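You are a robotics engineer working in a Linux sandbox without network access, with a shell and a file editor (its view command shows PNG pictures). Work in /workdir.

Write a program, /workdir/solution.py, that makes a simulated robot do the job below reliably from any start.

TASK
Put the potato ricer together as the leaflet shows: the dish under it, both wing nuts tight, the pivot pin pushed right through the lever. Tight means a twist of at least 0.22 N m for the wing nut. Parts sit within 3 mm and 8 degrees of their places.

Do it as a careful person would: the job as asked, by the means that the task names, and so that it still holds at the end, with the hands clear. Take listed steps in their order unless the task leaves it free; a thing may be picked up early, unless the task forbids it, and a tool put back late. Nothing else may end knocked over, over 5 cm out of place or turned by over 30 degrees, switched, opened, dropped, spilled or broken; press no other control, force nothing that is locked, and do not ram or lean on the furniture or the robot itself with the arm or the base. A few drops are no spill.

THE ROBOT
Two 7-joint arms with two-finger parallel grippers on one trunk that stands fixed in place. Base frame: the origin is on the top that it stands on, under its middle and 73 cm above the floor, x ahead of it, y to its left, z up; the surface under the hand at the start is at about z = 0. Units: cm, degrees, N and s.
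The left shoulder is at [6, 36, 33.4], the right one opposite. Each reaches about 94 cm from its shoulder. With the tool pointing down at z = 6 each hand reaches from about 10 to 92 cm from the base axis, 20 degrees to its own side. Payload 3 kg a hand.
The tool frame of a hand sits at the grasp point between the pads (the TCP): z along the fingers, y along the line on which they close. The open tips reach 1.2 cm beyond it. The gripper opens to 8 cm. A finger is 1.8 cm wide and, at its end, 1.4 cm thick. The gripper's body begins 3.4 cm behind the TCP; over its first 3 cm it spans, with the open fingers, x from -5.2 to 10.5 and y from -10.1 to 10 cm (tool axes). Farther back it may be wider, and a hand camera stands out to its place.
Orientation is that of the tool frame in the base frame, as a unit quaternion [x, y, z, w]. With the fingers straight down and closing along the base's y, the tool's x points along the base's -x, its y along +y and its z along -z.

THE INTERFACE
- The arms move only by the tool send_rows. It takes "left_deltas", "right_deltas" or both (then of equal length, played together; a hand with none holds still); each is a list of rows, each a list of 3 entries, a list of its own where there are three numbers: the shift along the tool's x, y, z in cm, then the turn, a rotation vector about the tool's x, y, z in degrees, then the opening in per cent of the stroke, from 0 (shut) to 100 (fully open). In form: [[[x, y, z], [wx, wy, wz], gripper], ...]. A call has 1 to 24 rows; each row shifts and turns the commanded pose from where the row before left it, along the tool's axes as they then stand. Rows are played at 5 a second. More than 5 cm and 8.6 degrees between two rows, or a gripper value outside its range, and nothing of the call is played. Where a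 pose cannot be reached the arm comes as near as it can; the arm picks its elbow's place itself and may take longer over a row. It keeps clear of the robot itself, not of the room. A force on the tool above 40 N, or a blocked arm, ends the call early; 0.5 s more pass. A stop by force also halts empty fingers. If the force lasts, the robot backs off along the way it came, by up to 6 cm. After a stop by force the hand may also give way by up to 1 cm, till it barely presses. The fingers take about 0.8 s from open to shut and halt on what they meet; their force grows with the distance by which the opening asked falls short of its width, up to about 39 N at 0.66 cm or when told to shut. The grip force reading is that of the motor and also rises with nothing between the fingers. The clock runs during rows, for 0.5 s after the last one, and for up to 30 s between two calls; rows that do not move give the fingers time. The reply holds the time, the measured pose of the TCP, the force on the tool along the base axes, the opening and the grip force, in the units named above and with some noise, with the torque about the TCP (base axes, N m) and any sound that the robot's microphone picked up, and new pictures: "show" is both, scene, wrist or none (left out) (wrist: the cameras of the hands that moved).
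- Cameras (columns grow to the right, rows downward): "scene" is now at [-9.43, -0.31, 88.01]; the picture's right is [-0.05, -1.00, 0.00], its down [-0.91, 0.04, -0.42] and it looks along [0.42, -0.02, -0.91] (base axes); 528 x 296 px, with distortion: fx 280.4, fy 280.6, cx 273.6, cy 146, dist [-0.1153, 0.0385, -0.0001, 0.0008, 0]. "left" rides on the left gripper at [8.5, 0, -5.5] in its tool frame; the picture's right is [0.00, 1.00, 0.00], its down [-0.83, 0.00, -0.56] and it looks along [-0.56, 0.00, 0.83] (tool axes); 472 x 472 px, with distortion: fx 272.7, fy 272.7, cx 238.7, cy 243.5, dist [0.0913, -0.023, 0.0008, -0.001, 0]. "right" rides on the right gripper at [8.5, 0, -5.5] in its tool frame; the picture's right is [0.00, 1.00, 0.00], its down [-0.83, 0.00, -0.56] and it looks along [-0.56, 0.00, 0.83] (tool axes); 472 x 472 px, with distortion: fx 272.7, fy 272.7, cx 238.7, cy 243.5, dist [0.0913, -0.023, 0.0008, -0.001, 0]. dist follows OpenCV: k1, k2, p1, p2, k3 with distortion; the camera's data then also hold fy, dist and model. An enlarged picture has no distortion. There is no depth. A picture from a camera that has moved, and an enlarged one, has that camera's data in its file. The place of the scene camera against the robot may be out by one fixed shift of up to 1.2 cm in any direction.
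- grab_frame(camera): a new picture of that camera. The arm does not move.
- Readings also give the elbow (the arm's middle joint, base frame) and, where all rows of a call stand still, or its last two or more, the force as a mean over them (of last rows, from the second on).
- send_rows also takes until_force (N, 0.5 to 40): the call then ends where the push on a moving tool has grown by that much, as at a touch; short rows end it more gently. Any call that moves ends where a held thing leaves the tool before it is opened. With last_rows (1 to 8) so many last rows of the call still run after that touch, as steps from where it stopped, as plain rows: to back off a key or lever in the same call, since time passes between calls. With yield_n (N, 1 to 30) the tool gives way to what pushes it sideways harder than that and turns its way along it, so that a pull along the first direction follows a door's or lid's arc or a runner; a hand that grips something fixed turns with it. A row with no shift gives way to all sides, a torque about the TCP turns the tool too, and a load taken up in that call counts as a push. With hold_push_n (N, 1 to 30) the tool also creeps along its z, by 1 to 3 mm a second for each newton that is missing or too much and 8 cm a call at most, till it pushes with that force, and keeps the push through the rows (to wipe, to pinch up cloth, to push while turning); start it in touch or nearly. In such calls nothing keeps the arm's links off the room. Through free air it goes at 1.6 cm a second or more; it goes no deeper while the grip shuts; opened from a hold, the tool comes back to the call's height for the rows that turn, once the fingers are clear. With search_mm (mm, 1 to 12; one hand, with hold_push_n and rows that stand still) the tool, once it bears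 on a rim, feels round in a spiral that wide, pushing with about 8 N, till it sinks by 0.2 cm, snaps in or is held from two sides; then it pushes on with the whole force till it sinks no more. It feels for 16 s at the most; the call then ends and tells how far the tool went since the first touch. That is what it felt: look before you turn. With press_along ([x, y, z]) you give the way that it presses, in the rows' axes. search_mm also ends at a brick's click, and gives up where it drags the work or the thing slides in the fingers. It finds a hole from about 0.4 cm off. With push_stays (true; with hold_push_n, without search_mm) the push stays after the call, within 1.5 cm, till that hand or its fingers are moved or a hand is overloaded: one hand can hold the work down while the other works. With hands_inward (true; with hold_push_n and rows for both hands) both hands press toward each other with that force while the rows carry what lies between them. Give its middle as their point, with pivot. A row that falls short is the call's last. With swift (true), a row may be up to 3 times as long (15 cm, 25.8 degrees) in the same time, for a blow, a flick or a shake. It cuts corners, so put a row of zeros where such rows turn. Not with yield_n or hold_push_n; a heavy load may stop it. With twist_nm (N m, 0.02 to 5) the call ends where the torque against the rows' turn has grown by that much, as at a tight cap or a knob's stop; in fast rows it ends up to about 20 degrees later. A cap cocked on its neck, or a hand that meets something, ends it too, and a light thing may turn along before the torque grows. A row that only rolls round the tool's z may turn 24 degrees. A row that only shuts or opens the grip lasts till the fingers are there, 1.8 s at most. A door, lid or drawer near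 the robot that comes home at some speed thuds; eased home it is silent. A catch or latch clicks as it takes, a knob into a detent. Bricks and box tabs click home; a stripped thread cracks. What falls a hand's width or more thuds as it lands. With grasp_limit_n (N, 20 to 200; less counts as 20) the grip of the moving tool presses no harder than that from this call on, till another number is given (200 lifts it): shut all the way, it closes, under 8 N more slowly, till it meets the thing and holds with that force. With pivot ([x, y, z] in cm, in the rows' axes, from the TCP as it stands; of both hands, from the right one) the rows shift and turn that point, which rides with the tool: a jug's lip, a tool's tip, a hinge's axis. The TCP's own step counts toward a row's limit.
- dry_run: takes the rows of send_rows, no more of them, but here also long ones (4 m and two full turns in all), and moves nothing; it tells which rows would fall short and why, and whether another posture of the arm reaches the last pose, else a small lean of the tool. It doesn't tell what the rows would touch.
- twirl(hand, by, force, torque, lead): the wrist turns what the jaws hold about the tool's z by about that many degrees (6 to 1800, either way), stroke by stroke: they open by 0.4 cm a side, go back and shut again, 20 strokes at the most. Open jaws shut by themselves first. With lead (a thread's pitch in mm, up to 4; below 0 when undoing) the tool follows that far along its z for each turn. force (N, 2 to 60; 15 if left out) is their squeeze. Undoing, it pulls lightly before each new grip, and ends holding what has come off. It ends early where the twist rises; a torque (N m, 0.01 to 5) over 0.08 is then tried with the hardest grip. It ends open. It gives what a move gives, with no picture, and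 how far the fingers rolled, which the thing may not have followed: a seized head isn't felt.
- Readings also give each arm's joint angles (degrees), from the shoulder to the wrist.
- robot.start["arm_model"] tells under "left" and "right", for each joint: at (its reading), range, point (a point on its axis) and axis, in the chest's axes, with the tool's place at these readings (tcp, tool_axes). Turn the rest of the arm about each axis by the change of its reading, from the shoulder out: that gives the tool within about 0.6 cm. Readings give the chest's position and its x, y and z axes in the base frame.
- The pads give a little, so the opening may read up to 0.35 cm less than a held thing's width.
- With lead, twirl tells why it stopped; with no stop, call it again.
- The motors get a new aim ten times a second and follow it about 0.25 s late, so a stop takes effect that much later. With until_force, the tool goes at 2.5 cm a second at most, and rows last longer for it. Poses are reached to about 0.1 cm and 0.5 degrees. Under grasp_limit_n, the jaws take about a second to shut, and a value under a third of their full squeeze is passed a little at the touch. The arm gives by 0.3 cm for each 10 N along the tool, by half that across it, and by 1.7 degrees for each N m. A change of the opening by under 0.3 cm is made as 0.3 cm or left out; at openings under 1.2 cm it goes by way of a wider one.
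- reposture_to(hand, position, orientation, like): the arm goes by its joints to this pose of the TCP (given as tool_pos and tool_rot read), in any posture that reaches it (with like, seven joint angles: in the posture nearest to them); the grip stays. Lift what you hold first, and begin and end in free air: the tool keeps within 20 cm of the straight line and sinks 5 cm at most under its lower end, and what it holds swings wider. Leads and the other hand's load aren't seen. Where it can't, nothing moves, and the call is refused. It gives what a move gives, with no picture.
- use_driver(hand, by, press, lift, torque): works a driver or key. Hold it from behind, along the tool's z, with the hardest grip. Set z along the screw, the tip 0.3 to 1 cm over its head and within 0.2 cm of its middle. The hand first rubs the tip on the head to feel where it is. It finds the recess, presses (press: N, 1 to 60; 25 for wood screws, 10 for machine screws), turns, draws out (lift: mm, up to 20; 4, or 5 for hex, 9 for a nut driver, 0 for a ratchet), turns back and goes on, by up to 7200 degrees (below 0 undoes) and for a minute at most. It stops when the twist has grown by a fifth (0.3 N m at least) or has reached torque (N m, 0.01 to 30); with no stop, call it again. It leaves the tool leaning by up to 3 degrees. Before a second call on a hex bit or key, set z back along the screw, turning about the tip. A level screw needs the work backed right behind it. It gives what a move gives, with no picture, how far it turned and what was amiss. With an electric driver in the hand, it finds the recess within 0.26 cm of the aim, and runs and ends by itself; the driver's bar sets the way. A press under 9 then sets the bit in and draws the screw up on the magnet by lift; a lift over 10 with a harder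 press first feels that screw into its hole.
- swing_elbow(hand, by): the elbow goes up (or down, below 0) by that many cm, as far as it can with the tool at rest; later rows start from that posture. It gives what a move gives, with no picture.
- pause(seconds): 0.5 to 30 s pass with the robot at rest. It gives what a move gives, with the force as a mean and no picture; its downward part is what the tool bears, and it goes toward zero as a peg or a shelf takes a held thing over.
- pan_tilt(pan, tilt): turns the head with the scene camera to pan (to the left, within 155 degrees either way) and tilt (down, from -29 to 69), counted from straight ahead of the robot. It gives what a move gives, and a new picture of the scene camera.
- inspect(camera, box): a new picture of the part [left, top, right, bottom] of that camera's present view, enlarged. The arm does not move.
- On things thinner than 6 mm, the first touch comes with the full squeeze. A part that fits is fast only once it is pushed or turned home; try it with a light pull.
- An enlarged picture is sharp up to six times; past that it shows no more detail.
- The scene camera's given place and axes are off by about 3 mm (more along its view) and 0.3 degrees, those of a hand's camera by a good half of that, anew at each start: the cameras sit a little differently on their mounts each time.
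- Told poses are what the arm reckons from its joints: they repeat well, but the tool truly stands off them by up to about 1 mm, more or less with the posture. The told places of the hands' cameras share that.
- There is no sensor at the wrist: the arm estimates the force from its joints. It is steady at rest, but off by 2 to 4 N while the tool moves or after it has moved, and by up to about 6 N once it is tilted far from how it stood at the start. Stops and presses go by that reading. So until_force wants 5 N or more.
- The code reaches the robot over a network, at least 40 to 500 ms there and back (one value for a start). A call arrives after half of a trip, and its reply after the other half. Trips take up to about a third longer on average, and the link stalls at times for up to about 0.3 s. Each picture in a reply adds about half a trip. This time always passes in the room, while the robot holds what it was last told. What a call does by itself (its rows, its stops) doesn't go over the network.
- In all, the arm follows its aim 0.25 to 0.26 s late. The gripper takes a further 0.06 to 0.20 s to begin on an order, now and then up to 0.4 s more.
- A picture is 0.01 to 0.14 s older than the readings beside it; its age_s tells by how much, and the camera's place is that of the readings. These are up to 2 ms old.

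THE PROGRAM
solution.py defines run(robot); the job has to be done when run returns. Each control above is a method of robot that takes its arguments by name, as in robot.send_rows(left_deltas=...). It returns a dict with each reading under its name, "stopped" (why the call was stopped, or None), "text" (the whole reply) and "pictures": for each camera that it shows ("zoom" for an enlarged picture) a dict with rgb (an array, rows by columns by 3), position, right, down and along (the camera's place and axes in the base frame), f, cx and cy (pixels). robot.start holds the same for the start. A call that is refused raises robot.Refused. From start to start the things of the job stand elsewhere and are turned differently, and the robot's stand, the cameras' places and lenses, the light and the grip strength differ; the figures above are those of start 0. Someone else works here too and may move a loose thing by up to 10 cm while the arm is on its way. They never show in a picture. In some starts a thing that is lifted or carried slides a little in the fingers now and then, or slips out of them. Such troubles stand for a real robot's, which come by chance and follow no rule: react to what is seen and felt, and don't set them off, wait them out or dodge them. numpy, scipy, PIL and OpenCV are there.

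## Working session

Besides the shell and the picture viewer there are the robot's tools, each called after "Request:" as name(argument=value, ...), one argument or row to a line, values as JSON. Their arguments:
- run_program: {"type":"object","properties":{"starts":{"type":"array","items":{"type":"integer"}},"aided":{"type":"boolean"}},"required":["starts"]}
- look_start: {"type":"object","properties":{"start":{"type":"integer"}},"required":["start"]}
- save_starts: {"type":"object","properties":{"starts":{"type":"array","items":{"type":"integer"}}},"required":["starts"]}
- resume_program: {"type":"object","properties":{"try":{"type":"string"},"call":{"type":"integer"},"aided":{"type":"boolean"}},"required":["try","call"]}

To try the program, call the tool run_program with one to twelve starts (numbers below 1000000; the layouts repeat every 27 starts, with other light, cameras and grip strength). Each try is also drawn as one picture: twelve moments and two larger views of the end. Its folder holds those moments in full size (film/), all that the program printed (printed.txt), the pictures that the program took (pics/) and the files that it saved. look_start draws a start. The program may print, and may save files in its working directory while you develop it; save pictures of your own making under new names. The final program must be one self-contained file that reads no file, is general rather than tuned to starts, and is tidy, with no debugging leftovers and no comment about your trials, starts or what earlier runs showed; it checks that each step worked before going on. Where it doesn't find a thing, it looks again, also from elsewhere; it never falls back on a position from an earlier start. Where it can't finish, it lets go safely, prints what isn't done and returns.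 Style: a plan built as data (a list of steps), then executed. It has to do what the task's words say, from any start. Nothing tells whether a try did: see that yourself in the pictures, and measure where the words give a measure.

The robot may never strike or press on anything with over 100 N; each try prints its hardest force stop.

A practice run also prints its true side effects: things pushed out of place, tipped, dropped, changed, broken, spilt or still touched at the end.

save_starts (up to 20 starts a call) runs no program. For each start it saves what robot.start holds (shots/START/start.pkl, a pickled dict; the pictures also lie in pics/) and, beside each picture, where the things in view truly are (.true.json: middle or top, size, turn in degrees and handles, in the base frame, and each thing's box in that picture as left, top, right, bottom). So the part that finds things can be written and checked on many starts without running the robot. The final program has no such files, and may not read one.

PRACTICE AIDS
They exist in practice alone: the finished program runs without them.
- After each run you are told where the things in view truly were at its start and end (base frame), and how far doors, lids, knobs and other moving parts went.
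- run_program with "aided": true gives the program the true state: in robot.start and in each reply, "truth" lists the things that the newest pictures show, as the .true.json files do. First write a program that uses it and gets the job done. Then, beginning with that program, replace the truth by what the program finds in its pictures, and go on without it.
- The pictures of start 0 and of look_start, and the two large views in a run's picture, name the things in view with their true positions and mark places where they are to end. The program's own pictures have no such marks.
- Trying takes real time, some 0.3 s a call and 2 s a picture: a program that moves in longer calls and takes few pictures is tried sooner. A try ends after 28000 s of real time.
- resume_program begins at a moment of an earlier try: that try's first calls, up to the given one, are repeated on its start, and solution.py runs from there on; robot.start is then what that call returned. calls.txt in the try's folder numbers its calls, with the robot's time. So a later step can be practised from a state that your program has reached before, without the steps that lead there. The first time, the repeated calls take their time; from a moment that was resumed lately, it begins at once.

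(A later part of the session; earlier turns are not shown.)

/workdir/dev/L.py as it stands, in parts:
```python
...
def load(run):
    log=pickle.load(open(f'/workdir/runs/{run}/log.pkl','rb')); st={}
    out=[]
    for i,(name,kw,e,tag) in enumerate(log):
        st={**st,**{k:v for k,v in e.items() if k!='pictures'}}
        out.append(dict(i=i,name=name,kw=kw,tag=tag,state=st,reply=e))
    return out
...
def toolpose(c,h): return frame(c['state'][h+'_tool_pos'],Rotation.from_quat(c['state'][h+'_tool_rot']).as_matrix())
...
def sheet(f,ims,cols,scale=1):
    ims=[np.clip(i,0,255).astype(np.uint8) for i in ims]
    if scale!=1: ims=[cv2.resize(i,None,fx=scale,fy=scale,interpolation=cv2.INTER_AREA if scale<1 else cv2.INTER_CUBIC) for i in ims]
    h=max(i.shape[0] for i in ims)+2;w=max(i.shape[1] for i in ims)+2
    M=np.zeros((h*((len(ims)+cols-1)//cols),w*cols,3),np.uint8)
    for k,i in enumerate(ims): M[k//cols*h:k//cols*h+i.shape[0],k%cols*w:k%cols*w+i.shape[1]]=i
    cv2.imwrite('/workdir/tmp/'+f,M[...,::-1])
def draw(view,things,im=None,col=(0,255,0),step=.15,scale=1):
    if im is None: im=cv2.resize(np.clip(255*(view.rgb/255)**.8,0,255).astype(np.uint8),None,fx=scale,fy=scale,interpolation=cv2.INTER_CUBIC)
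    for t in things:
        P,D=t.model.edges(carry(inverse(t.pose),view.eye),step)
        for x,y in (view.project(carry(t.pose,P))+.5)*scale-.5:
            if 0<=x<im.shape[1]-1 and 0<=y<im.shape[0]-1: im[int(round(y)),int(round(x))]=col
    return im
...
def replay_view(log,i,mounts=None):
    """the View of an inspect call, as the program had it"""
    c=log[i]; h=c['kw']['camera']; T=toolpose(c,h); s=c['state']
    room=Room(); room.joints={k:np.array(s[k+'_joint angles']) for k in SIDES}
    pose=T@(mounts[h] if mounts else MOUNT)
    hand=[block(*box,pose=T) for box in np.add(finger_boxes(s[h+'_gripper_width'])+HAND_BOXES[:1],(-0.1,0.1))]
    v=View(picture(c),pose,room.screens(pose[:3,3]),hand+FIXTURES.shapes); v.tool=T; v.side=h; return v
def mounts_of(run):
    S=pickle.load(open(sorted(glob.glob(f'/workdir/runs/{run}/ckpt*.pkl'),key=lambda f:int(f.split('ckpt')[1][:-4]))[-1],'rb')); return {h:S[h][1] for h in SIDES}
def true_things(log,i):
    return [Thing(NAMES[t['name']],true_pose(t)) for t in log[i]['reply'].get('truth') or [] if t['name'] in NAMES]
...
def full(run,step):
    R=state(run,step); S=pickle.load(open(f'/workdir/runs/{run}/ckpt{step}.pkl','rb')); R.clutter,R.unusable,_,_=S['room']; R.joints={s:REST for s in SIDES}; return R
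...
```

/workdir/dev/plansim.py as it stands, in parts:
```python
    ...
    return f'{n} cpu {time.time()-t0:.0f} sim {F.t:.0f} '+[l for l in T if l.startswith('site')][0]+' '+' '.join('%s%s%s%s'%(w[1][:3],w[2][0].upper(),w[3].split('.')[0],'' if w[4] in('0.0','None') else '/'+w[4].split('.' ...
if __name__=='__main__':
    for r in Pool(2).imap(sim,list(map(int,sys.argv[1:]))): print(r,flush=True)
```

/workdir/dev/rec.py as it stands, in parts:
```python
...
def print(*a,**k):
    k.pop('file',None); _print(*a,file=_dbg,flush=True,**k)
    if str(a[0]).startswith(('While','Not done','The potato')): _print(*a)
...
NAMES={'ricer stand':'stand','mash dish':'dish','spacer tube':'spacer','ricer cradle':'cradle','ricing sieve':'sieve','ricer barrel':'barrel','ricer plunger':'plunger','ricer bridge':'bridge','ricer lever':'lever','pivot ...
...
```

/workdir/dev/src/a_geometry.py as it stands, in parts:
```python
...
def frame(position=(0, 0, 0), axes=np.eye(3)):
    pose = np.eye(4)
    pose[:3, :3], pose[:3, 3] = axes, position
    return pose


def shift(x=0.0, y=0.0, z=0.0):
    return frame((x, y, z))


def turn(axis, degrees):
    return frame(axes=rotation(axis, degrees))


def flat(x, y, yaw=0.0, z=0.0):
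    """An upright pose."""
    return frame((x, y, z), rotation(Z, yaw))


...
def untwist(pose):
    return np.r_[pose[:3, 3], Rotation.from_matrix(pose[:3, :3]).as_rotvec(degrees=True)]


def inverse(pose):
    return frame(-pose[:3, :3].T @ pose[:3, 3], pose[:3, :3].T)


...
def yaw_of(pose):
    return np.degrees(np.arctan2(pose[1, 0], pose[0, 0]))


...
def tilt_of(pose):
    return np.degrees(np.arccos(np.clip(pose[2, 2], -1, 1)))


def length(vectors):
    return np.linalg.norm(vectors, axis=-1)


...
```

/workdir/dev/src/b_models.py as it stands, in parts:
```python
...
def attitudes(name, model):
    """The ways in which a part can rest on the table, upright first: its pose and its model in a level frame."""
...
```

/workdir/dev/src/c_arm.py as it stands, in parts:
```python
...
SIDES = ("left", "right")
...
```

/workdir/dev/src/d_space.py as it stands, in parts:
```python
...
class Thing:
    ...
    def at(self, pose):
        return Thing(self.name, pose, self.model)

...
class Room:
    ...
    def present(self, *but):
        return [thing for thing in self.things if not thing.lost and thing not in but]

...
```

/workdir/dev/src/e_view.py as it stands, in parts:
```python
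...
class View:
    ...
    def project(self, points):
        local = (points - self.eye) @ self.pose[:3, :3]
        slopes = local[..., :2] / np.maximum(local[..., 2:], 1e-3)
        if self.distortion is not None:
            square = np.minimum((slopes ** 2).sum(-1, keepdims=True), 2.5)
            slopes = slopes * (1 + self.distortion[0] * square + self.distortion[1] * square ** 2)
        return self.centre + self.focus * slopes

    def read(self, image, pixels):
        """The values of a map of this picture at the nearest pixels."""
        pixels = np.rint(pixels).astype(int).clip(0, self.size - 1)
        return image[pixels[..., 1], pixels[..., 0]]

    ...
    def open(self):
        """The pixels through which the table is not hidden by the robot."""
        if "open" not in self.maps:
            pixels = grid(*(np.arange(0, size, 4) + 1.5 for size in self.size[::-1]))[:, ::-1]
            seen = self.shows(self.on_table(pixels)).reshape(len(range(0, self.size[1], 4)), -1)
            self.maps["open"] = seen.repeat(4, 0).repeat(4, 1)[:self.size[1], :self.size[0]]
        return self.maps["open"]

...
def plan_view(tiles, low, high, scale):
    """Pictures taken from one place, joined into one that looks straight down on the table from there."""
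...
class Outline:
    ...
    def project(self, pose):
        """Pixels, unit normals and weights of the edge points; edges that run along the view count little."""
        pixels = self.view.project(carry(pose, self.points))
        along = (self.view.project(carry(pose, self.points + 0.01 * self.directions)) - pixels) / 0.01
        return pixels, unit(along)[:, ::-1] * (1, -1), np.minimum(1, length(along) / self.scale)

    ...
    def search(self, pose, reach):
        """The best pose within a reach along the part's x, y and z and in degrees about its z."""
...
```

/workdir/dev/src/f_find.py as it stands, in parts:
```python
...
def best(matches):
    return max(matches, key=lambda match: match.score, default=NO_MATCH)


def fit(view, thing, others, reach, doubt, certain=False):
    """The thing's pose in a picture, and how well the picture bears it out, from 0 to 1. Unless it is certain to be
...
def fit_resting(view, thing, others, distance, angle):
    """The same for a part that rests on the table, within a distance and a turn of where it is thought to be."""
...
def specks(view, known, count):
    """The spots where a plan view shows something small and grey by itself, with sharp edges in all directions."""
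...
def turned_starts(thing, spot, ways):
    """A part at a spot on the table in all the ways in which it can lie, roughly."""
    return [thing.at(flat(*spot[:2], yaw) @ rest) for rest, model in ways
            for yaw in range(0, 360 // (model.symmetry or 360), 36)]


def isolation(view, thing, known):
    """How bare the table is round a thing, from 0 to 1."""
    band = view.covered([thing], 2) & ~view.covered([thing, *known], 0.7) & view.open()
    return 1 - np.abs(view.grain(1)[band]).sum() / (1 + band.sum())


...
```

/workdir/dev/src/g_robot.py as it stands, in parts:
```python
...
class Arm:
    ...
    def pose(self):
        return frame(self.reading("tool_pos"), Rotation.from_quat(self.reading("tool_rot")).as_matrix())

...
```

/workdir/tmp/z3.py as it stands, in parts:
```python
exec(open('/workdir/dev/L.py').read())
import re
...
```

```bash
cd /workdir && cat dev/L.py; sed -n 424,445p runs/035_start35/calls.txt | cut -c1-170
```

```text
"""offline helpers: loads the sources into this namespace"""
import glob,pickle,sys,time,os
for _f in sorted(glob.glob('/workdir/dev/src/*.py')): exec(compile(open(_f).read(),_f,'exec'))
np.set_printoptions(precision=2, suppress=True, linewidth=200)
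_r=open('/workdir/dev/rec.py').read(); exec(_r[_r.index('NAMES='):_r.index('class Rec')])
def load(run):
    log=pickle.load(open(f'/workdir/runs/{run}/log.pkl','rb')); st={}
    out=[]
    for i,(name,kw,e,tag) in enumerate(log):
        st={**st,**{k:v for k,v in e.items() if k!='pictures'}}
        out.append(dict(i=i,name=name,kw=kw,tag=tag,state=st,reply=e))
    return out
def picture(c,cam=None):
    ps=c['reply']['pictures']; p=dict(ps[cam] if cam else list(ps.values())[0]); p['rgb']=cv2.imdecode(p['rgb'],1); return p
def toolpose(c,h): return frame(c['state'][h+'_tool_pos'],Rotation.from_quat(c['state'][h+'_tool_rot']).as_matrix())
def truth(log):
    T={}
    for c in log:
        for t in c['reply'].get('truth') or []: T[(t['name'],round(t['centre'][0]/2),round(t['centre'][1]/2))]=t
    return [Thing(NAMES[t['name']],true_pose(t)) for t in T.values() if t['name'] in NAMES]
def sheet(f,ims,cols,scale=1):
    ims=[np.clip(i,0,255).astype(np.uint8) for i in ims]
    if scale!=1: ims=[cv2.resize(i,None,fx=scale,fy=scale,interpolation=cv2.INTER_AREA if scale<1 else cv2.INTER_CUBIC) for i in ims]
    h=max(i.shape[0] for i in ims)+2;w=max(i.shape[1] for i in ims)+2
    M=np.zeros((h*((len(ims)+cols-1)//cols),w*cols,3),np.uint8)
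    for k,i in enumerate(ims): M[k//cols*h:k//cols*h+i.shape[0],k%cols*w:k%cols*w+i.shape[1]]=i
    cv2.imwrite('/workdir/tmp/'+f,M[...,::-1])
def draw(view,things,im=None,col=(0,255,0),step=.15,scale=1):
    if im is None: im=cv2.resize(np.clip(255*(view.rgb/255)**.8,0,255).astype(np.uint8),None,fx=scale,fy=scale,interpolation=cv2.INTER_CUBIC)
    for t in things:
        P,D=t.model.edges(carry(inverse(t.pose),view.eye),step)
        for x,y in (view.project(carry(t.pose,P))+.5)*scale-.5:
            if 0<=x<im.shape[1]-1 and 0<=y<im.shape[0]-1: im[int(round(y)),int(round(x))]=col
    return im
def closeups(runs,name):
    out=[]
    for run in runs:
        log=load(run); T=truth(log)
        for c in log:
            if c['tag']==name and c['name']=='inspect':
                v=View(picture(c)); h=c['kw']['camera']; v.tool=toolpose(c,h); v.side=h; v.run=run
                t=min([t for t in T if t.name==name],key=lambda t:length(t.pose[:2,3]-v.tool[:2,3]))
                v.hand=[block(*b,pose=v.tool) for b in finger_boxes(8)]
                out.append((v,Thing(name,t.pose.copy()),[o for o in T if o is not t]))
    return out
def quickfit(v,t,others,reach=.5,doubt=(1,1,.1,.1,.1,5)):
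    P0=t.pose; o=Outline(v,t,others); t.pose=o.search(P0,(reach,reach,0,2 if t.model.symmetry else 0))
    o=Outline(v,t,others); t.pose=o.refine(t.pose,P0,np.array(doubt)); return o,untwist(inverse(P0)@t.pose)
R18=['018_start%d'%n for n in(27,30,31,34,35,38,39,41)]
def rect(v,P,o,a,b,ar,br,s=100,gam=.6,step=.5):
    """ortho picture of plane o+a*i+b*j (part frame P)"""
    A=np.arange(ar[0],ar[1],1/s);B=np.arange(br[1],br[0],-1/s)
    pts=np.array(o,float)+A[None,:,None]*np.array(a)+B[:,None,None]*np.array(b)
    im=(255*(v.sample(v.project(carry(P,pts)))/255).clip(0,1)**gam).astype(np.uint8).copy(); ov=im.copy()
    for x in np.arange(np.ceil(ar[0]/step)*step,ar[1],step):
        c=int(round((x-ar[0])*s)); cv2.line(ov,(c,0),(c,len(B)),(0,255,255),1); cv2.putText(im,'%g'%x,(c+2,12),0,.4,(0,0,255),1);cv2.putText(ov,'%g'%x,(c+2,12),0,.4,(0,0,255),1)
    for y in np.arange(np.ceil(br[0]/step)*step,br[1],step):
        c=int(round((br[1]-y)*s)); cv2.line(ov,(0,c),(len(A),c),(0,255,255),1); cv2.putText(im,'%g'%y,(2,c-2),0,.4,(0,0,255),1);cv2.putText(ov,'%g'%y,(2,c-2),0,.4,(0,0,255),1)
    return cv2.addWeighted(im,.7,ov,.3,0)
def shot(run,i,name):
    log=load(run); T=truth(log); v=View(picture(log[i])); 
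    ts=[t for t in T if t.name==name]; t=min(ts,key=lambda t:length(v.project(t.pose[:3,3])-236)); return v,t
def mosaic(run,tag='scene',side=None):
    log=load(run); cs=[c for c in log if c['tag']==tag and c['name']=='inspect' and (side is None or c['kw']['camera']==side)]
    room=Room(); room.joints={s:np.array(cs[0]['state'][s+'_joint angles']) for s in SIDES}
    B=room.robot_balls()[np.r_[0:14,len(MAST):len(MAST)+2*len(BALL_RADII)]]
    e=View(picture(cs[0])).eye; B=B[length(B[:,:3]-e)>B[:,3]+14]
    hand=[] if side is None else [block(*b,pose=toolpose(cs[0],side)) for b in finger_boxes(8)]
    tiles=[View(picture(c),balls=B,hand=hand) for c in cs]
    return tiles,truth(log)
def replay_view(log,i,mounts=None):
    """the View of an inspect call, as the program had it"""
    c=log[i]; h=c['kw']['camera']; T=toolpose(c,h); s=c['state']
    room=Room(); room.joints={k:np.array(s[k+'_joint angles']) for k in SIDES}
    pose=T@(mounts[h] if mounts else MOUNT)
    hand=[block(*box,pose=T) for box in np.add(finger_boxes(s[h+'_gripper_width'])+HAND_BOXES[:1],(-0.1,0.1))]
    v=View(picture(c),pose,room.screens(pose[:3,3]),hand+FIXTURES.shapes); v.tool=T; v.side=h; return v
def mounts_of(run):
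    S=pickle.load(open(sorted(glob.glob(f'/workdir/runs/{run}/ckpt*.pkl'),key=lambda f:int(f.split('ckpt')[1][:-4]))[-1],'rb')); return {h:S[h][1] for h in SIDES}
def true_things(log,i):
    return [Thing(NAMES[t['name']],true_pose(t)) for t in log[i]['reply'].get('truth') or [] if t['name'] in NAMES]
def state(run,step):
    S=pickle.load(open(f'/workdir/runs/{run}/ckpt{step}.pkl','rb')); R=Room()
    R.things=[Thing(n,p) for n,p,_,_ in S['things']]
    for t,(_,_,f,l) in zip(R.things,S['things']): t.fitted,t.lost=f,l
    return R
def step_of(run,i):
    s=0
    for l in open(f'/workdir/runs/{run}/dbg.txt'):
        if l.startswith('==') and int(l.split('#')[1].split()[0])<i: s=int(l.split()[1])
    return s
def full(run,step):
    R=state(run,step); S=pickle.load(open(f'/workdir/runs/{run}/ckpt{step}.pkl','rb')); R.clutter,R.unusable,_,_=S['room']; R.joints={s:REST for s in SIDES}; return R
def why(R,thing):
    rows=[]
    for side in SIDES:
        S=Space(R,side,[thing])
        for g in grasps(thing.name):
            for end,_ in stances(thing,g):
                hg=min(S.hand_gap(p,g.opening) for p in(end,shift(z=6)@end)); Q=postures(side,end)
                if not len(Q): continue
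                jm=joint_margin(Q); ag=S.arm_gap(Q); og=S.own_hand_gap(end,Q)
                sc=np.minimum(np.minimum(ag,og)-ARM_MARGIN,(jm-JOINT_MARGIN)/3); k=sc.argmax()
                rows.append((min(sc[k],hg-HAND_MARGIN),side,g.cost,hg,jm[k],ag[k],og[k],end[:3,3],Q[k].round()))
    for r in sorted(rows,key=lambda r:-r[0])[:5]: print('%.1f %s cost %.0f hand %.1f joint %.0f arm %.1f own %.1f'%r[:7],*r[7:])
def mark(): return ""
def note(*a): pass
424 788.3 s reposture_to
425 790.0 s reposture_to
426 792.2 s send_rows
427 792.4 s inspect
428 792.8 s inspect
429 793.1 s inspect
430 793.5 s inspect
431 793.9 s inspect
432 794.2 s inspect
433 794.6 s inspect
434 795.0 s inspect
435 795.3 s inspect
436 801.2 s reposture_to
437 801.4 s inspect
438 801.8 s inspect
439 802.2 s inspect
440 802.5 s inspect
441 802.9 s inspect
442 803.2 s inspect
443 803.6 s inspect
444 804.0 s inspect
445 804.4 s inspect
```

```bash
cd /workdir && cat > tmp/seekview.py <<'E'
exec(open('/workdir/dev/L.py').read())
def plan_of(run,log,first):
    """the mosaic made of the inspect calls from first on"""
    idx=[first]
    while log[idx[-1]+1]['name']=='inspect': idx.append(idx[-1]+1)
    tiles=[replay_view(log,i,mounts_of(run)) for i in idx]
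    e=tiles[0].eye; c=e+tiles[len(tiles)//2].pose[:3,2]*0
    return tiles
if __name__=='__main__':
    run=sys.argv[1]; log=load(run); x,y=float(sys.argv[2]),float(sys.argv[3]); ims=[]
    for f in sys.argv[4:]:
        tiles=plan_of(run,log,int(f)); v=plan_view(tiles,(x-12,y-12),(x+12,y+12),20); print(v.eye)
        ims.append(255*(v.rgb/255).clip(0,1)**.7)
    sheet('a.png',ims,3)
E
python3 tmp/seekview.py 035_start35 43 60 427 437; grep -v inspect runs/035_start35/calls.txt | awk '$1>420 && $1<520' | cut -c1-60 | head -30
```

```text
[37.08 50.11 42.12]
[37.02 49.25 42.14]
421 779.7 s send_rows
422 782.3 s send_rows
424 788.3 s reposture_to
425 790.0 s reposture_to
426 792.2 s send_rows
436 801.2 s reposture_to
446 811.7 s reposture_to
456 826.2 s reposture_to
466 834.0 s reposture_to
467 836.0 s reposture_to
477 858.6 s reposture_to
487 867.0 s reposture_to
488 869.4 s reposture_to
489 870.8 s send_rows
499 876.8 s reposture_to
506 909.3 s reposture_to
507 912.0 s reposture_to
517 921.1 s reposture_to
```

View /workdir/tmp/a.png

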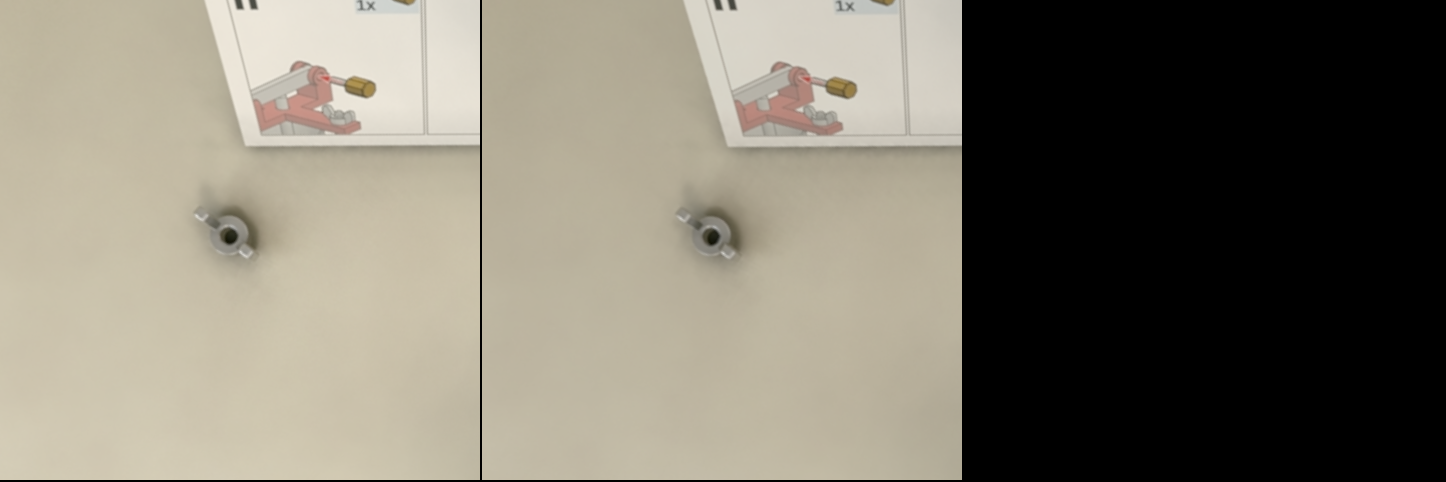

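```bash
cd /workdir && cat > tmp/t1.py <<'E'
__name__='x'
exec(open('/workdir/tmp/seekview.py').read())
run='035_start35'; log=load(run); R=full(run,13)
nut=[t for t in R.things if t.name=='nut' and not t.fitted][0]
known=R.present(nut)
tiles=plan_of(run,log,427); x,y=33,69
v=plan_view(tiles,(x-25,y-30),(x+25,y+30),9)
print(specks(v,known,4))
T=nut.at(flat(43.1,60.4,-130))
m=fit_resting(v,T,known,.5,10); print('true start',m.score,m.pose[:3,3],yaw_of(m.pose),isolation(v,T.at(m.pose),known))
for s in specks(v,known,2):
    for st in turned_starts(nut,s,nut.attitudes()):
        m=fit_resting(v,st,known,1.4,20)
        if m.score>.15: print('%.2f'%m.score,m.pose[:3,3],round(yaw_of(m.pose)),round(tilt_of(m.pose)),'%.2f'%isolation(v,nut.at(m.pose),known))
b=best(fit_resting(v,st,known,1.4,20) for st in turned_starts(nut,specks(v,known,1)[0],nut.attitudes()))
c=v.project(np.array([43,60,1.])).astype(int)*6
ims=[draw(v,[t],scale=6,step=.1)[c[1]-200:c[1]+200,c[0]-200:c[0]+200] for t in (T,nut.at(b.pose))]
sheet('a.png',ims,2)
E
python3 tmp/t1.py
```

```text
[[43.08 60.2   1.  ]
 [23.66 90.25  1.  ]
 [12.38 46.64  1.  ]
 [21.82 87.21  1.  ]]
true start 0.3661988851328018 [43.14 60.38  0.  ] -129.81745329132187 0.8301545879752015
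0.18 [43.15 60.37  0.  ] 1 0 0.83
0.40 [43.16 60.39  0.  ] 45 0 0.83
0.32 [43.14 60.36  0.  ] 68 0 0.81
0.19 [43.13 60.4   0.  ] 144 0 0.80
0.31 [43.6  61.86  0.92] 0 90 0.84
0.32 [42.51 61.56  0.92] 37 90 0.84
0.26 [42.53 58.72  0.92] 142 90 0.83
0.26 [42.7  59.04  0.92] -178 90 0.82
0.39 [44.02 59.45  0.92] -143 90 0.85
0.32 [45.01 59.78  0.92] -115 90 0.81
0.24 [45.12 61.04  0.92] -69 90 0.81
0.21 [44.47 61.42  0.92] -35 90 0.84
0.16 [43.9  61.78  0.92] 2 90 0.83
0.20 [42.25 61.37  0.92] 35 90 0.82
0.27 [41.85 60.68  0.92] 75 90 0.81
0.15 [41.99 59.96  0.92] 103 90 0.81
0.26 [42.44 58.92  0.92] 146 90 0.81
0.31 [42.69 58.99  0.92] -180 90 0.82
0.37 [43.99 59.45  0.92] -142 90 0.84
0.37 [44.99 59.68  0.92] -115 90 0.81
0.31 [45.18 60.67  0.92] -72 90 0.80
0.28 [43.63 61.93  0.92] -1 90 0.83
0.29 [42.35 61.47  0.92] 35 90 0.83
0.38 [41.71 60.26  0.92] 75 90 0.83
0.26 [42.46 58.9   0.92] 142 90 0.83
0.20 [42.89 59.17  0.92] -179 90 0.81
0.42 [43.83 59.27  0.92] -143 90 0.82
0.30 [44.33 59.9   0.92] -110 90 0.81
0.27 [44.33 60.61  0.92] -81 90 0.81
0.23 [44.75 61.4   0.92] -41 90 0.83
```

View /workdir/tmp/a.png

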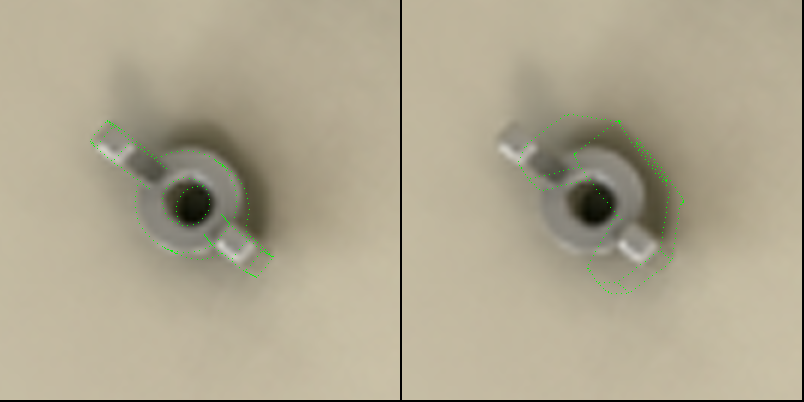

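```bash
cd /workdir && grep -h "^there" runs/035_*/dbg.txt | awk '{n=$2; s=$(NF-3); a[n]=a[n]" "s} END{for(k in a) print k, a[k]}'; for s in 37 32 50 28 35; do echo "--- $s"; grep -B7 -A6 "^While" runs/035_start$s/dbg.txt | cut -c1-200 | head -$([ $s = 35 ] && echo 16 || echo 44); done
```

```text
sieve  0.82 0.74 0.75 0.75 0.76 0.71 0.74 0.71 0.69
barrel  0.75 0.74 0.8 0.77 0.79 0.8 0.8
spacer  0.83 0.9 0.79 0.82 0.76 0.79 0.79 0.82 0.8 0.8 0.8 0.77 0.78 0.8 0.81 0.81
cradle  0.79 0.79 0.78 0.78 0.75 0.7 0.82 0.75 0.84 0.81 0.82 0.8 0.8 0.81 0.79 0.76
dish  0.67 0.65 0.8 0.69 0.7 0.7 0.68 0.7 0.71 0.66
nut  0.68 0.65 0.61 0.65 0.61 0.65 0.65 0.66 0.65 0.67 0.64 0.58 0.66 0.71 0.62
pin  0.73 0.71 0.78 0.68 0.69 0.75 0.59 0.67
plunger  0.8 0.85 0.85 0.79 0.85 0.83 0.83 0.8 0.84
bridge  0.76 0.72 0.76 0.76 0.75 0.69 0.64 0.66 0.73 0.91 0.74 0.85 0.64 0.7
lever  0.8 0.87 0.76 0.82 0.8 0.82 0.84
--- 37
   seated barrel 0.78 err [-0.04  0.19  0.  ]  tilt 0.0/0 #203 cpu 102
== 9 put the plunger in the barrel 337.5 #203 cpu 102
plan plunger left 11.1 2.0
   located plunger 0.83 err [ 0.12 -0.03  0.  ]  tilt 0.0/0 #207 cpu 108
there plunger [-0.03  0.06  0.06  0.03 -0.21 -0.  ] 0.85 #210 cpu 108
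grip plunger 1.18 28.4
   #212 send_rows stopped in row 4 (left hand): the held thing left the tool; the commanded pose is now the  
While trying to put the plunger in the barrel: the plunger slipped out of the left hand.
identify plunger 0.47@42,-33/0
plan plunger right 11.6 2.0
   located plunger 0.82 err [0.02 0.05 0.  ]  tilt 0.0/0 #228 cpu 120
there plunger [-0.02 -0.03  0.04 -0.23  0.01 -0.  ] 0.83 #231 cpu 120
grip plunger 1.15 28.3
   #233 send_rows stopped in row 6 (right hand): the held thing left the tool; the commanded pose is now the 
While trying to put the plunger in the barrel: the plunger slipped out of the right hand.
identify plunger 0.47@42,-33/0
plan plunger right 11.5 2.0
   located plunger 0.82 err [-0.01 -0.05  0.  ]  tilt 0.0/0 #247 cpu 133
there plunger [ 0.04  0.01  0.06 -0.17 -0.01  0.  ] 0.83 #250 cpu 133
grip plunger 1.15 27.9
hold plunger [-0.02  0.   -0.02  0.19  0.06  0.12] 0.74
--- 32
seat spacer [-0.01  0.01  0.14  0.05 -0.36  0.01] 0.5
   seated spacer 0.50 err [0.06 0.12 0.  ]  tilt 0.0/0 #155 cpu 81
== 6 slide the cradle down the posts 242.3 #155 cpu 81
plan cradle right 9.0 0.0
   located cradle 0.85 err [0.09 0.16 0.  ] yaw 0.1 tilt 0.0/0 #159 cpu 82
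there cradle [ 0.07 -0.04  0.18  0.05  0.7  -0.17] 0.75 #162 cpu 82
grip cradle 1.45 28.2
While trying to slide the cradle down the posts: the fingers did not close properly on the cradle.
plan cradle left 14.5 0.0
   located cradle 0.87 err [-0.04  0.03  0.  ] yaw 0.5 tilt 0.0/0 #171 cpu 84
there cradle [ 0.02 -0.05  0.11 -0.33 -0.39  0.1 ] 0.84 #174 cpu 84
grip cradle 0.75 27.7
hold cradle [-0.01 -0.01 -0.03 -0.33 -0.7   0.87] 0.77
   held cradle 0.77 err [-0.07  0.06  0.21] yaw -0.0 tilt 0.7/1 #177 cpu 86
--- 50
lower bridge 0.19 [-0.07  0.04  0.19] [-0.1, 1.1, 1.9] #275 cpu 121
aside bridge [46. 12.]
plan bridge left 9.5 0.0
   located bridge 0.76 err [ 0.   -0.08  0.  ] yaw -0.2 tilt 0.0/0 #283 cpu 122
there bridge [-0.01  0.01  0.03  0.48  0.01 -0.01] 0.64 #286 cpu 122
grip bridge 2.38 24.3
   #288 send_rows stopped in row 7 (left hand): the held thing left the tool; the commanded pose is now the  
While trying to put the bridge on the posts: the bridge slipped out of the left hand.
identify bridge 0.55@46,16/0 0.46@46,16/0 0.23@46,16/0
plan bridge left 8.3 2.0
   located bridge 0.75 err [ 0.07 -0.19  0.  ] yaw -0.6 tilt 0.0/0 #302 cpu 125
there bridge [-0.   -0.12  0.03 -0.06  0.01 -0.07] 0.7 #305 cpu 125
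grip bridge 2.35 24.0
hold bridge [ 0.04  0.01 -0.    0.37 -1.6   0.05] 0.62
--- 28
   seated spacer 0.80 err [-0.07 -0.06  0.  ]  tilt 0.0/0 #153 cpu 86
== 5 slip on the second spacer 230.4 #153 cpu 86
plan spacer right 17.5 2.0
   #156 REFUSED reposture_to it found no way there; nothing moved
   #158 REFUSED reposture_to it found no way there; nothing moved
   #160 REFUSED reposture_to it found no way there; nothing moved
   #162 REFUSED reposture_to it found no way there; nothing moved
While trying to slip on the second spacer: reposture_to was refused: it found no way there; nothing moved.
plan spacer right 21.0 0.0
   located spacer 0.84 err [-0.02 -0.06  0.  ]  tilt 0.0/0 #165 cpu 93
there spacer [ 0.01 -0.02  0.13 -0.4   0.05 -0.  ] 0.9 #168 cpu 93
grip spacer 2.34 23.5
hold spacer [-0.11  0.   -0.13  0.49  0.29  0.21] 0.89
   held spacer 0.89 err [ 0.04 -0.04  0.13]  tilt 0.8/1 #171 cpu 94
--
plan nut right 25.0 2.0
   located nut 0.65 err [-0.04  0.    0.  ] yaw -0.8 tilt 0.0/0 #427 cpu 173
there nut [-0.01 -0.02  0.02  0.16  0.13  0.17] 0.65 #430 cpu 174
grip nut 1.82 24.2
hold nut [ 0.02  0.01  0.03 -0.18  0.03 -0.56] 0.64
   held nut 0.64 err [-0.03 -0.04  0.05] yaw -0.4 tilt 0.3/0 #433 cpu 177
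   #434 reposture_to stopped (right hand): the held thing left the tool; the commanded pose is now the measured heard: thud|stopped (right hand): the held thing left the tool; the commanded pose is no
While trying to put on the second wing nut: the nut slipped out of the right hand.
identify nut 0.24@39,-44/0 0.16@31,-66/90
plan nut right 31.3 2.0
   located nut 0.72 err [-0.01  0.02  0.  ] yaw -0.6 tilt 0.0/0 #450 cpu 183
plan nut right 37.8 10.0
   located nut 0.62 err [-0.06  0.    0.  ] yaw -0.6 tilt 0.0/0 #454 cpu 185
there nut [ 0.02 -0.07  0.01  0.14  0.32 -0.12] 0.61 #457 cpu 185
--- 35
   seated spacer 0.80 err [-0.02  0.08  0.  ]  tilt 0.0/0 #176 cpu 87
== 6 slide the cradle down the posts 316.7 #176 cpu 87
plan cradle left 25.4 3.125
   located cradle 0.84 err [0.06 0.   0.  ] yaw -0.5 tilt 0.0/0 #180 cpu 88
there cradle [ 0.   -0.02  0.08  0.35 -0.23 -0.01] 0.81 #183 cpu 88
grip cradle 0.7 27.0
   #185 send_rows stopped in row 4 (left hand): the held thing left the tool; the commanded pose is now the  
While trying to slide the cradle down the posts: the cradle slipped out of the left hand.
identify cradle 0.62@37,58/0
plan cradle left 23.7 3.125
   located cradle 0.84 err [ 0.01 -0.02  0.  ] yaw -0.4 tilt 0.0/0 #199 cpu 91
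there cradle [ 0.04  0.04  0.08  0.33 -0.11 -0.1 ] 0.82 #202 cpu 91
grip cradle 0.7 26.9
hold cradle [ 0.01 -0.01 -0.01 -0.13 -0.04  0.03] 0.78
--
plan nut left 11.0 2.0
```

```bash
cd /workdir && cat > dev/slips.py <<'E'
exec(open('/workdir/dev/L.py').read())
import re
for d in sorted(glob.glob('/workdir/runs/*/dbg.txt')):
    run=d.split('/')[-2]
    if run[:3]<sys.argv[1] or not os.path.exists(d[:-7]+'log.pkl'): continue
    L=open(d).read().split('\n'); ev=[]
    for k,l in enumerate(L):
        m=re.search(r'the (\w+) slipped out',l)
        if m:
            n=[int(x) for ll in L[max(0,k-3):k] for x in re.findall(r'#(\d+)',ll)]
            ev.append((m.group(1),n[-1] if n else 0))
    if not ev: continue
    log=load(run)
    for name,i in ev:
        c=log[i]; h=c['kw'].get('hand') or next((s for s in SIDES if s+'_deltas' in c['kw']),'left'); T=toolpose(c,h)
        after=[t for e in log[i+3:i+14] for t in e['reply'].get('truth') or [] if NAMES.get(t['name'])==name]
        seen={(tuple(t['centre']),t['tilt']) for t in after}
        print(run,name,'#%d'%i,c['name'][:4],'tool',T[:3,3].round(0),sorted(seen,key=lambda s:length(np.subtract(s[0],T[:3,3])[:2]))[:2])
E
python3 dev/slips.py 024
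```

```text
024_start6 cradle #70 send tool [34. -2.  8.] [((38.4, -1.3, 0.5), 0)]
025_start14 spacer #139 send tool [31. 58. 17.] [((24.2, 59.5, 1.1), 90), ((12.2, 63.5, 2.8), 0)]
025_start6 cradle #73 send tool [34. -2.  8.] [((38.4, -0.7, 0.5), 0)]
031_start65 spacer #137 send tool [15. 66. 15.] [((16.6, 62.2, 1.1), 90), ((28.5, 68.0, 22.6), 0)]
031_start76 sieve #209 send tool [ 39. -20.  13.] [((39.1, -19.3, 1.0), 0)]
032_start50 cradle #86 send tool [31. -2.  8.] [((35.4, -3.1, 0.5), 0)]
032_start50 cradle #131 send tool [39. 18.  3.] [((40.0, 22.0, 0.5), 0)]
032_start50 cradle #152 send tool [39. 18.  8.] [((40.4, 22.6, 0.5), 0)]
032_start50 cradle #170 send tool [42. 26. 11.] [((41.3, 21.8, 0.5), 0)]
032_start50 cradle #188 send tool [40. 18.  8.] [((42.3, 22.1, 0.5), 0)]
032_start50 cradle #206 send tool [44. 26.  8.] [((42.8, 21.2, 0.5), 0)]
032_start50 cradle #224 send tool [44. 25.  8.] []
032_start57 cradle #69 send tool [ 37. -11.   8.] [((31.7, -9.7, 0.5), 0)]
032_start88 plunger #232 send tool [ 42. -33.  23.] [((42.0, -33.1, 5.5), 0)]
032_start88 lever #492 send tool [ 34. -56.  13.] [((33.7, -55.2, 0.9), 0)]
032_start93 nut #399 send tool [18. 69. 18.] [((13.9, 69.1, 1.0), 0), ((18.6, 11.6, 17.8), 0)]
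033_start50 cradle #70 send tool [39. 11. 27.] [((54.6, 17.8, 0.5), 0)]
034_start50 cradle #151 send tool [40. -2.  8.] [((40.8, 4.4, 0.5), 0)]
035_start28 nut #434 repo tool [ 39. -44.  27.] [((39.5, -44.4, 1.0), 0)]
035_start31 cradle #218 send tool [32. 12. 22.] [((27.8, 11.8, 15.0), 9)]
035_start35 cradle #185 send tool [39. 60. 10.] [((36.5, 57.5, 0.5), 0)]
035_start35 nut #424 repo tool [43. 60. 26.] [((43.1, 60.4, 1.0), 0), ((26.3, 7.5, 17.8), 0)]
035_start37 plunger #212 send tool [ 41. -33.  18.] [((41.4, -33.3, 5.5), 0)]
035_start37 plunger #233 send tool [ 41. -33.  23.] [((41.6, -33.5, 5.5), 0)]
035_start50 bridge #288 send tool [46. 15. 17.] [((45.7, 15.8, 2.4), 0)]
```

```bash
cd /workdir && grep -h -A1 "^hold cradle" runs/035_*/dbg.txt | cut -c1-120 | grep -v '^--' | paste - - | awk '{$1=$2="";print}' | head -50; cat > tmp/t2.py <<'E'
exec(open('/workdir/dev/L.py').read())
run='035_start31'; log=load(run)
for i in (193,196):
    v=replay_view(log,i,mounts_of(run)); t=[t for t in true_things(log,i) if t.name=='cradle'][0]
    c=[t for t in log[i]['reply']['truth'] if 'cradle' in t['name']][0]; print(c)
    mid=np.array(c['centre'])
    res=[]
    for ax,ay in itertools.product((-3,0,3),(-3,0,3)):
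        P=frame(mid)@turn(Z,c['yaw'])@turn(X,ax)@turn(Y,ay)@shift(z=-.5)
        m=fit(v,t.at(P),[],(.3,.3,.3,1),np.array([.3,.3,.3,4,4,2]),True)
        res.append(m); print(ax,ay,'%.2f'%m.score,untwist(inverse(frame(mid)@turn(Z,c['yaw'])@shift(z=-.5))@m.pose))
sheet('a.png',[draw(v,[t.at(best(res).pose)],scale=2)],1)
E
python3 tmp/t2.py
```

```text
  [-0. -0. -0.03 0.34 -0.26 0.57] 0.79 held cradle 0.79 err [-0.05 -0.06 0.06] yaw 0.2 tilt 0.1/0 #72 cpu 51
  [ 0.01 -0.01 -0.01 -0.52 -0.03 -0.11] 0.82 held cradle 0.82 err [-0.04 -0.06 0.11] yaw -0.5 tilt 0.4/1 #75 cpu 52
  [-0. -0. -0.03 -0.01 -0.02 -0.25] 0.76 held cradle 0.76 err [-0.02 -0.04 0.1 ] yaw -0.4 tilt 0.3/1 #197 cpu 101
  [ 0. 0. -0.02 0.22 0.14 -0.07] 0.76 held cradle 0.76 err [-0.02 0.02 0.14] yaw -0.3 tilt 0.3/1 #200 cpu 102
  [ 0. -0. -0.01 -0.3 0.01 0.16] 0.75 held cradle 0.75 err [0.04 0.01 0.08] yaw -0.4 tilt 0.4/0 #205 cpu 104
  [ 0.01 0. -0.02 -0.56 -0.09 -0.28] 0.75 held cradle 0.75 err [ 0.01 -0.17 0.07] yaw -0.8 tilt 0.8/0 #88 cpu 62
  [ 0.02 -0. 0.01 0.12 -0.02 -0.13] 0.77 held cradle 0.77 err [ 0.13 -0.05 0.25] yaw -0.1 tilt 0.4/1 #91 cpu 64
  [ 0.03 0. 0.01 -0.85 -0.19 -0.04] 0.74 held cradle 0.74 err [ 0.07 -0.09 0.04] yaw -0.3 tilt 0.8/0 #182 cpu 99
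  [ 0.01 -0. -0.01 0.08 0.09 -0.13] 0.73 held cradle 0.73 err [ 0.03 -0.08 0.17] yaw -0.2 tilt 0.1/1 #185 cpu 100
  [ 0. -0.01 -0.03 -0.48 0.08 -0.09] 0.71 held cradle 0.71 err [-0.02 -0.2 0.14] yaw -0.1 tilt 0.6/0 #190 cpu 102
  [ 0.03 -0.01 0.04 -0.08 -1.89 0.47] 0.67 held cradle 0.67 err [-0.02 -0.03 0.3 ] yaw 0.1 tilt 2.0/2 #193 cpu 93
  [ 0.01 -0.01 0.01 -0.01 -0.11 0.02] 0.63 held cradle 0.63 err [-0.04 0.01 0.74] yaw 0.5 tilt 0.1/3 #196 cpu 95
  [-0.13 0.11 -0.06 2.96 8.04 -0.11] 0.66 held cradle 0.66 err [-0. 0.16 1.68] yaw 0.3 tilt 8.6/9 #201 cpu 96
  [-0.01 0.01 -0.02 0.26 -0.71 -0.67] 0.77 held cradle 0.77 err [-0.01 0.07 0.2 ] yaw -0.1 tilt 0.4/1 #69 cpu 49
  [-0.01 -0.01 -0.02 0.36 0.18 -0.32] 0.83 held cradle 0.83 err [0.08 0.06 0.39] yaw -0.4 tilt 0.5/1 #72 cpu 51
  [-0.01 -0.01 -0.03 -0.33 -0.7 0.87] 0.77 held cradle 0.77 err [-0.07 0.06 0.21] yaw -0.0 tilt 0.7/1 #177 cpu 86
  [ 0.01 -0.01 -0. -0.21 -0.01 -0.06] 0.72 held cradle 0.72 err [-0.01 0.07 0.18] yaw 0.1 tilt 0.2/1 #180 cpu 88
  [-0.02 0.01 -0.04 1.01 -0.31 -0.01] 0.74 held cradle 0.74 err [-0.02 0.03 0.1 ] yaw 0.3 tilt 1.0/1 #185 cpu 89
  [ 0.01 -0.01 -0.01 -0.13 -0.04 0.03] 0.78 held cradle 0.78 err [ 0.02 -0.01 0.07] yaw -0.0 tilt 0.2/0 #205 cpu 93
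  [ 0.02 0.01 0.01 0.29 -0.05 0.14] 0.77 held cradle 0.77 err [ 0.06 -0.01 0.14] yaw 0.1 tilt 0.1/1 #208 cpu 94
  [ 0.01 -0.02 0. -0.42 -0.27 0.28] 0.77 held cradle 0.77 err [ 0. -0.04 0.06] yaw 0.2 tilt 0.6/0 #213 cpu 96
  [ 0. -0.01 0.01 -0.41 -0.06 0.64] 0.73 held cradle 0.73 err [-0. 0.12 0.16] yaw -0.0 tilt 0.5/1 #150 cpu 79
  [-0. -0.01 -0. -0.27 0.09 0.08] 0.73 held cradle 0.73 err [0.06 0.12 0.14] yaw -0.0 tilt 0.5/1 #153 cpu 81
  [-0.01 0.03 -0.02 1.52 -0.63 0.22] 0.69 held cradle 0.69 err [0.06 0.11 0.22] yaw 0.0 tilt 1.6/2 #159 cpu 83
  [ 0.03 -0. 0.03 1.1 0.43 0.2 ] 0.82 held cradle 0.82 err [ 0.08 -0.04 0.2 ] yaw -0.0 tilt 1.1/2 #74 cpu 50
  [ 0.01 0.01 0. 0.56 -0.07 0.06] 0.82 held cradle 0.82 err [ 0.1 -0.01 0.04] yaw -0.4 tilt 0.2/1 #77 cpu 51
  [-0.02 0.03 0.01 -0.08 -0.76 0.93] 0.79 held cradle 0.79 err [0.06 0.05 0.03] yaw 0.2 tilt 0.8/0 #192 cpu 97
  [-0.01 -0.01 0. -0.08 0.06 0.2 ] 0.79 held cradle 0.79 err [0. 0.03 0.24] yaw 0.3 tilt 0.0/0 #195 cpu 99
  [ 0.11 0.02 0. 2.32 -8.17 0.68] 0.8 held cradle 0.80 err [0.01 0.02 1.38] yaw 0.4 tilt 8.3/8 #200 cpu 100
  [-0.02 -0.06 0.1 -3.78 0.01 -0.62] 0.8 held cradle 0.80 err [0.08 0.09 1.61] yaw -0.4 tilt 8.6/9 #202 cpu 102
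  [ 0.03 0.02 -0.13 1.08 -0.38 0.16] 0.78 held cradle 0.78 err [ 0.01 -0.03 0.23] yaw -0.1 tilt 1.4/1 #208 cpu 103
  [-0.03 -0.01 -0.05 -0.07 -0.39 -0.56] 0.72 held cradle 0.72 err [-0.05 -0.03 0.13] yaw -0.4 tilt 0.2/0 #70 cpu 49
  [ 0. 0.01 -0.01 0.45 -0.04 -0.02] 0.78 held cradle 0.78 err [ 0.01 -0.06 0.2 ] yaw -0.4 tilt 0.6/1 #73 cpu 50
  [ 0.59 -0.04 -0.03 0.09 -0.31 -7.32] 0.68 held cradle 0.68 err [ 0.03 -0.03 0.05] yaw 5.8 tilt 0.2/0 #184 cpu 90
  [-0.09 -0.03 0.29 -1.54 -0.23 2.89] 0.67 held cradle 0.67 err [-0.01 0.08 0.67] yaw -0.5 tilt 1.3/4 #187 cpu 91
{'name': 'ricer cradle', 'centre': [41.1, 55.4, 23.6], 'size': [16.8, 9.6, 1.0], 'yaw': -98.0, 'tilt': 2, 'foot_top_z': [22.9, 24.3]}
-3 -3 0.63 [ 0.07 -0.1  -0.18 -3.79 -1.46  0.24]
-3 0 0.75 [ 0.06 -0.06 -0.04 -2.26  0.2   0.09]
-3 3 0.67 [ 0.03 -0.03  0.1  -0.95  2.26  0.38]
0 -3 0.75 [ 0.06 -0.06 -0.03 -2.22  0.04  0.13]
0 0 0.74 [ 0.06 -0.05 -0.04 -2.24  0.21  0.1 ]
0 3 0.66 [ 0.03 -0.01  0.1  -0.43  2.03  0.17]
3 -3 0.55 [-0.05  0.05 -0.22  0.02 -1.34 -0.62]
3 0 0.64 [ 0.04 -0.01  0.09 -0.22  1.78  0.05]
3 3 0.63 [-0.    0.02  0.06 -0.25  2.31  0.19]
{'name': 'ricer cradle', 'centre': [27.6, 11.8, 22.1], 'size': [16.8, 9.6, 1.0], 'yaw': 99.0, 'tilt': 3, 'foot_top_z': [21.1, 23.1]}
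-3 -3 0.72 [ 0.04 -0.    0.1  -2.07 -1.69  0.37]
-3 0 0.71 [ 0.04 -0.    0.09 -2.08 -1.63  0.36]
-3 3 0.61 [-0.03 -0.    0.23 -1.2   0.9   1.18]
0 -3 0.70 [ 0.04 -0.01  0.1  -2.   -1.72  0.36]
0 0 0.63 [ 0.02  0.04  0.24 -0.22  0.11  0.55]
0 3 0.58 [-0.04  0.04  0.25 -0.19  1.17  0.99]
3 -3 0.60 [ 0.03  0.05  0.22  0.37 -0.8   0.16]
3 0 0.58 [0.02 0.05 0.31 0.55 0.69 0.58]
3 3 0.51 [-0.05  0.04  0.42  0.87  3.33  1.4 ]
```

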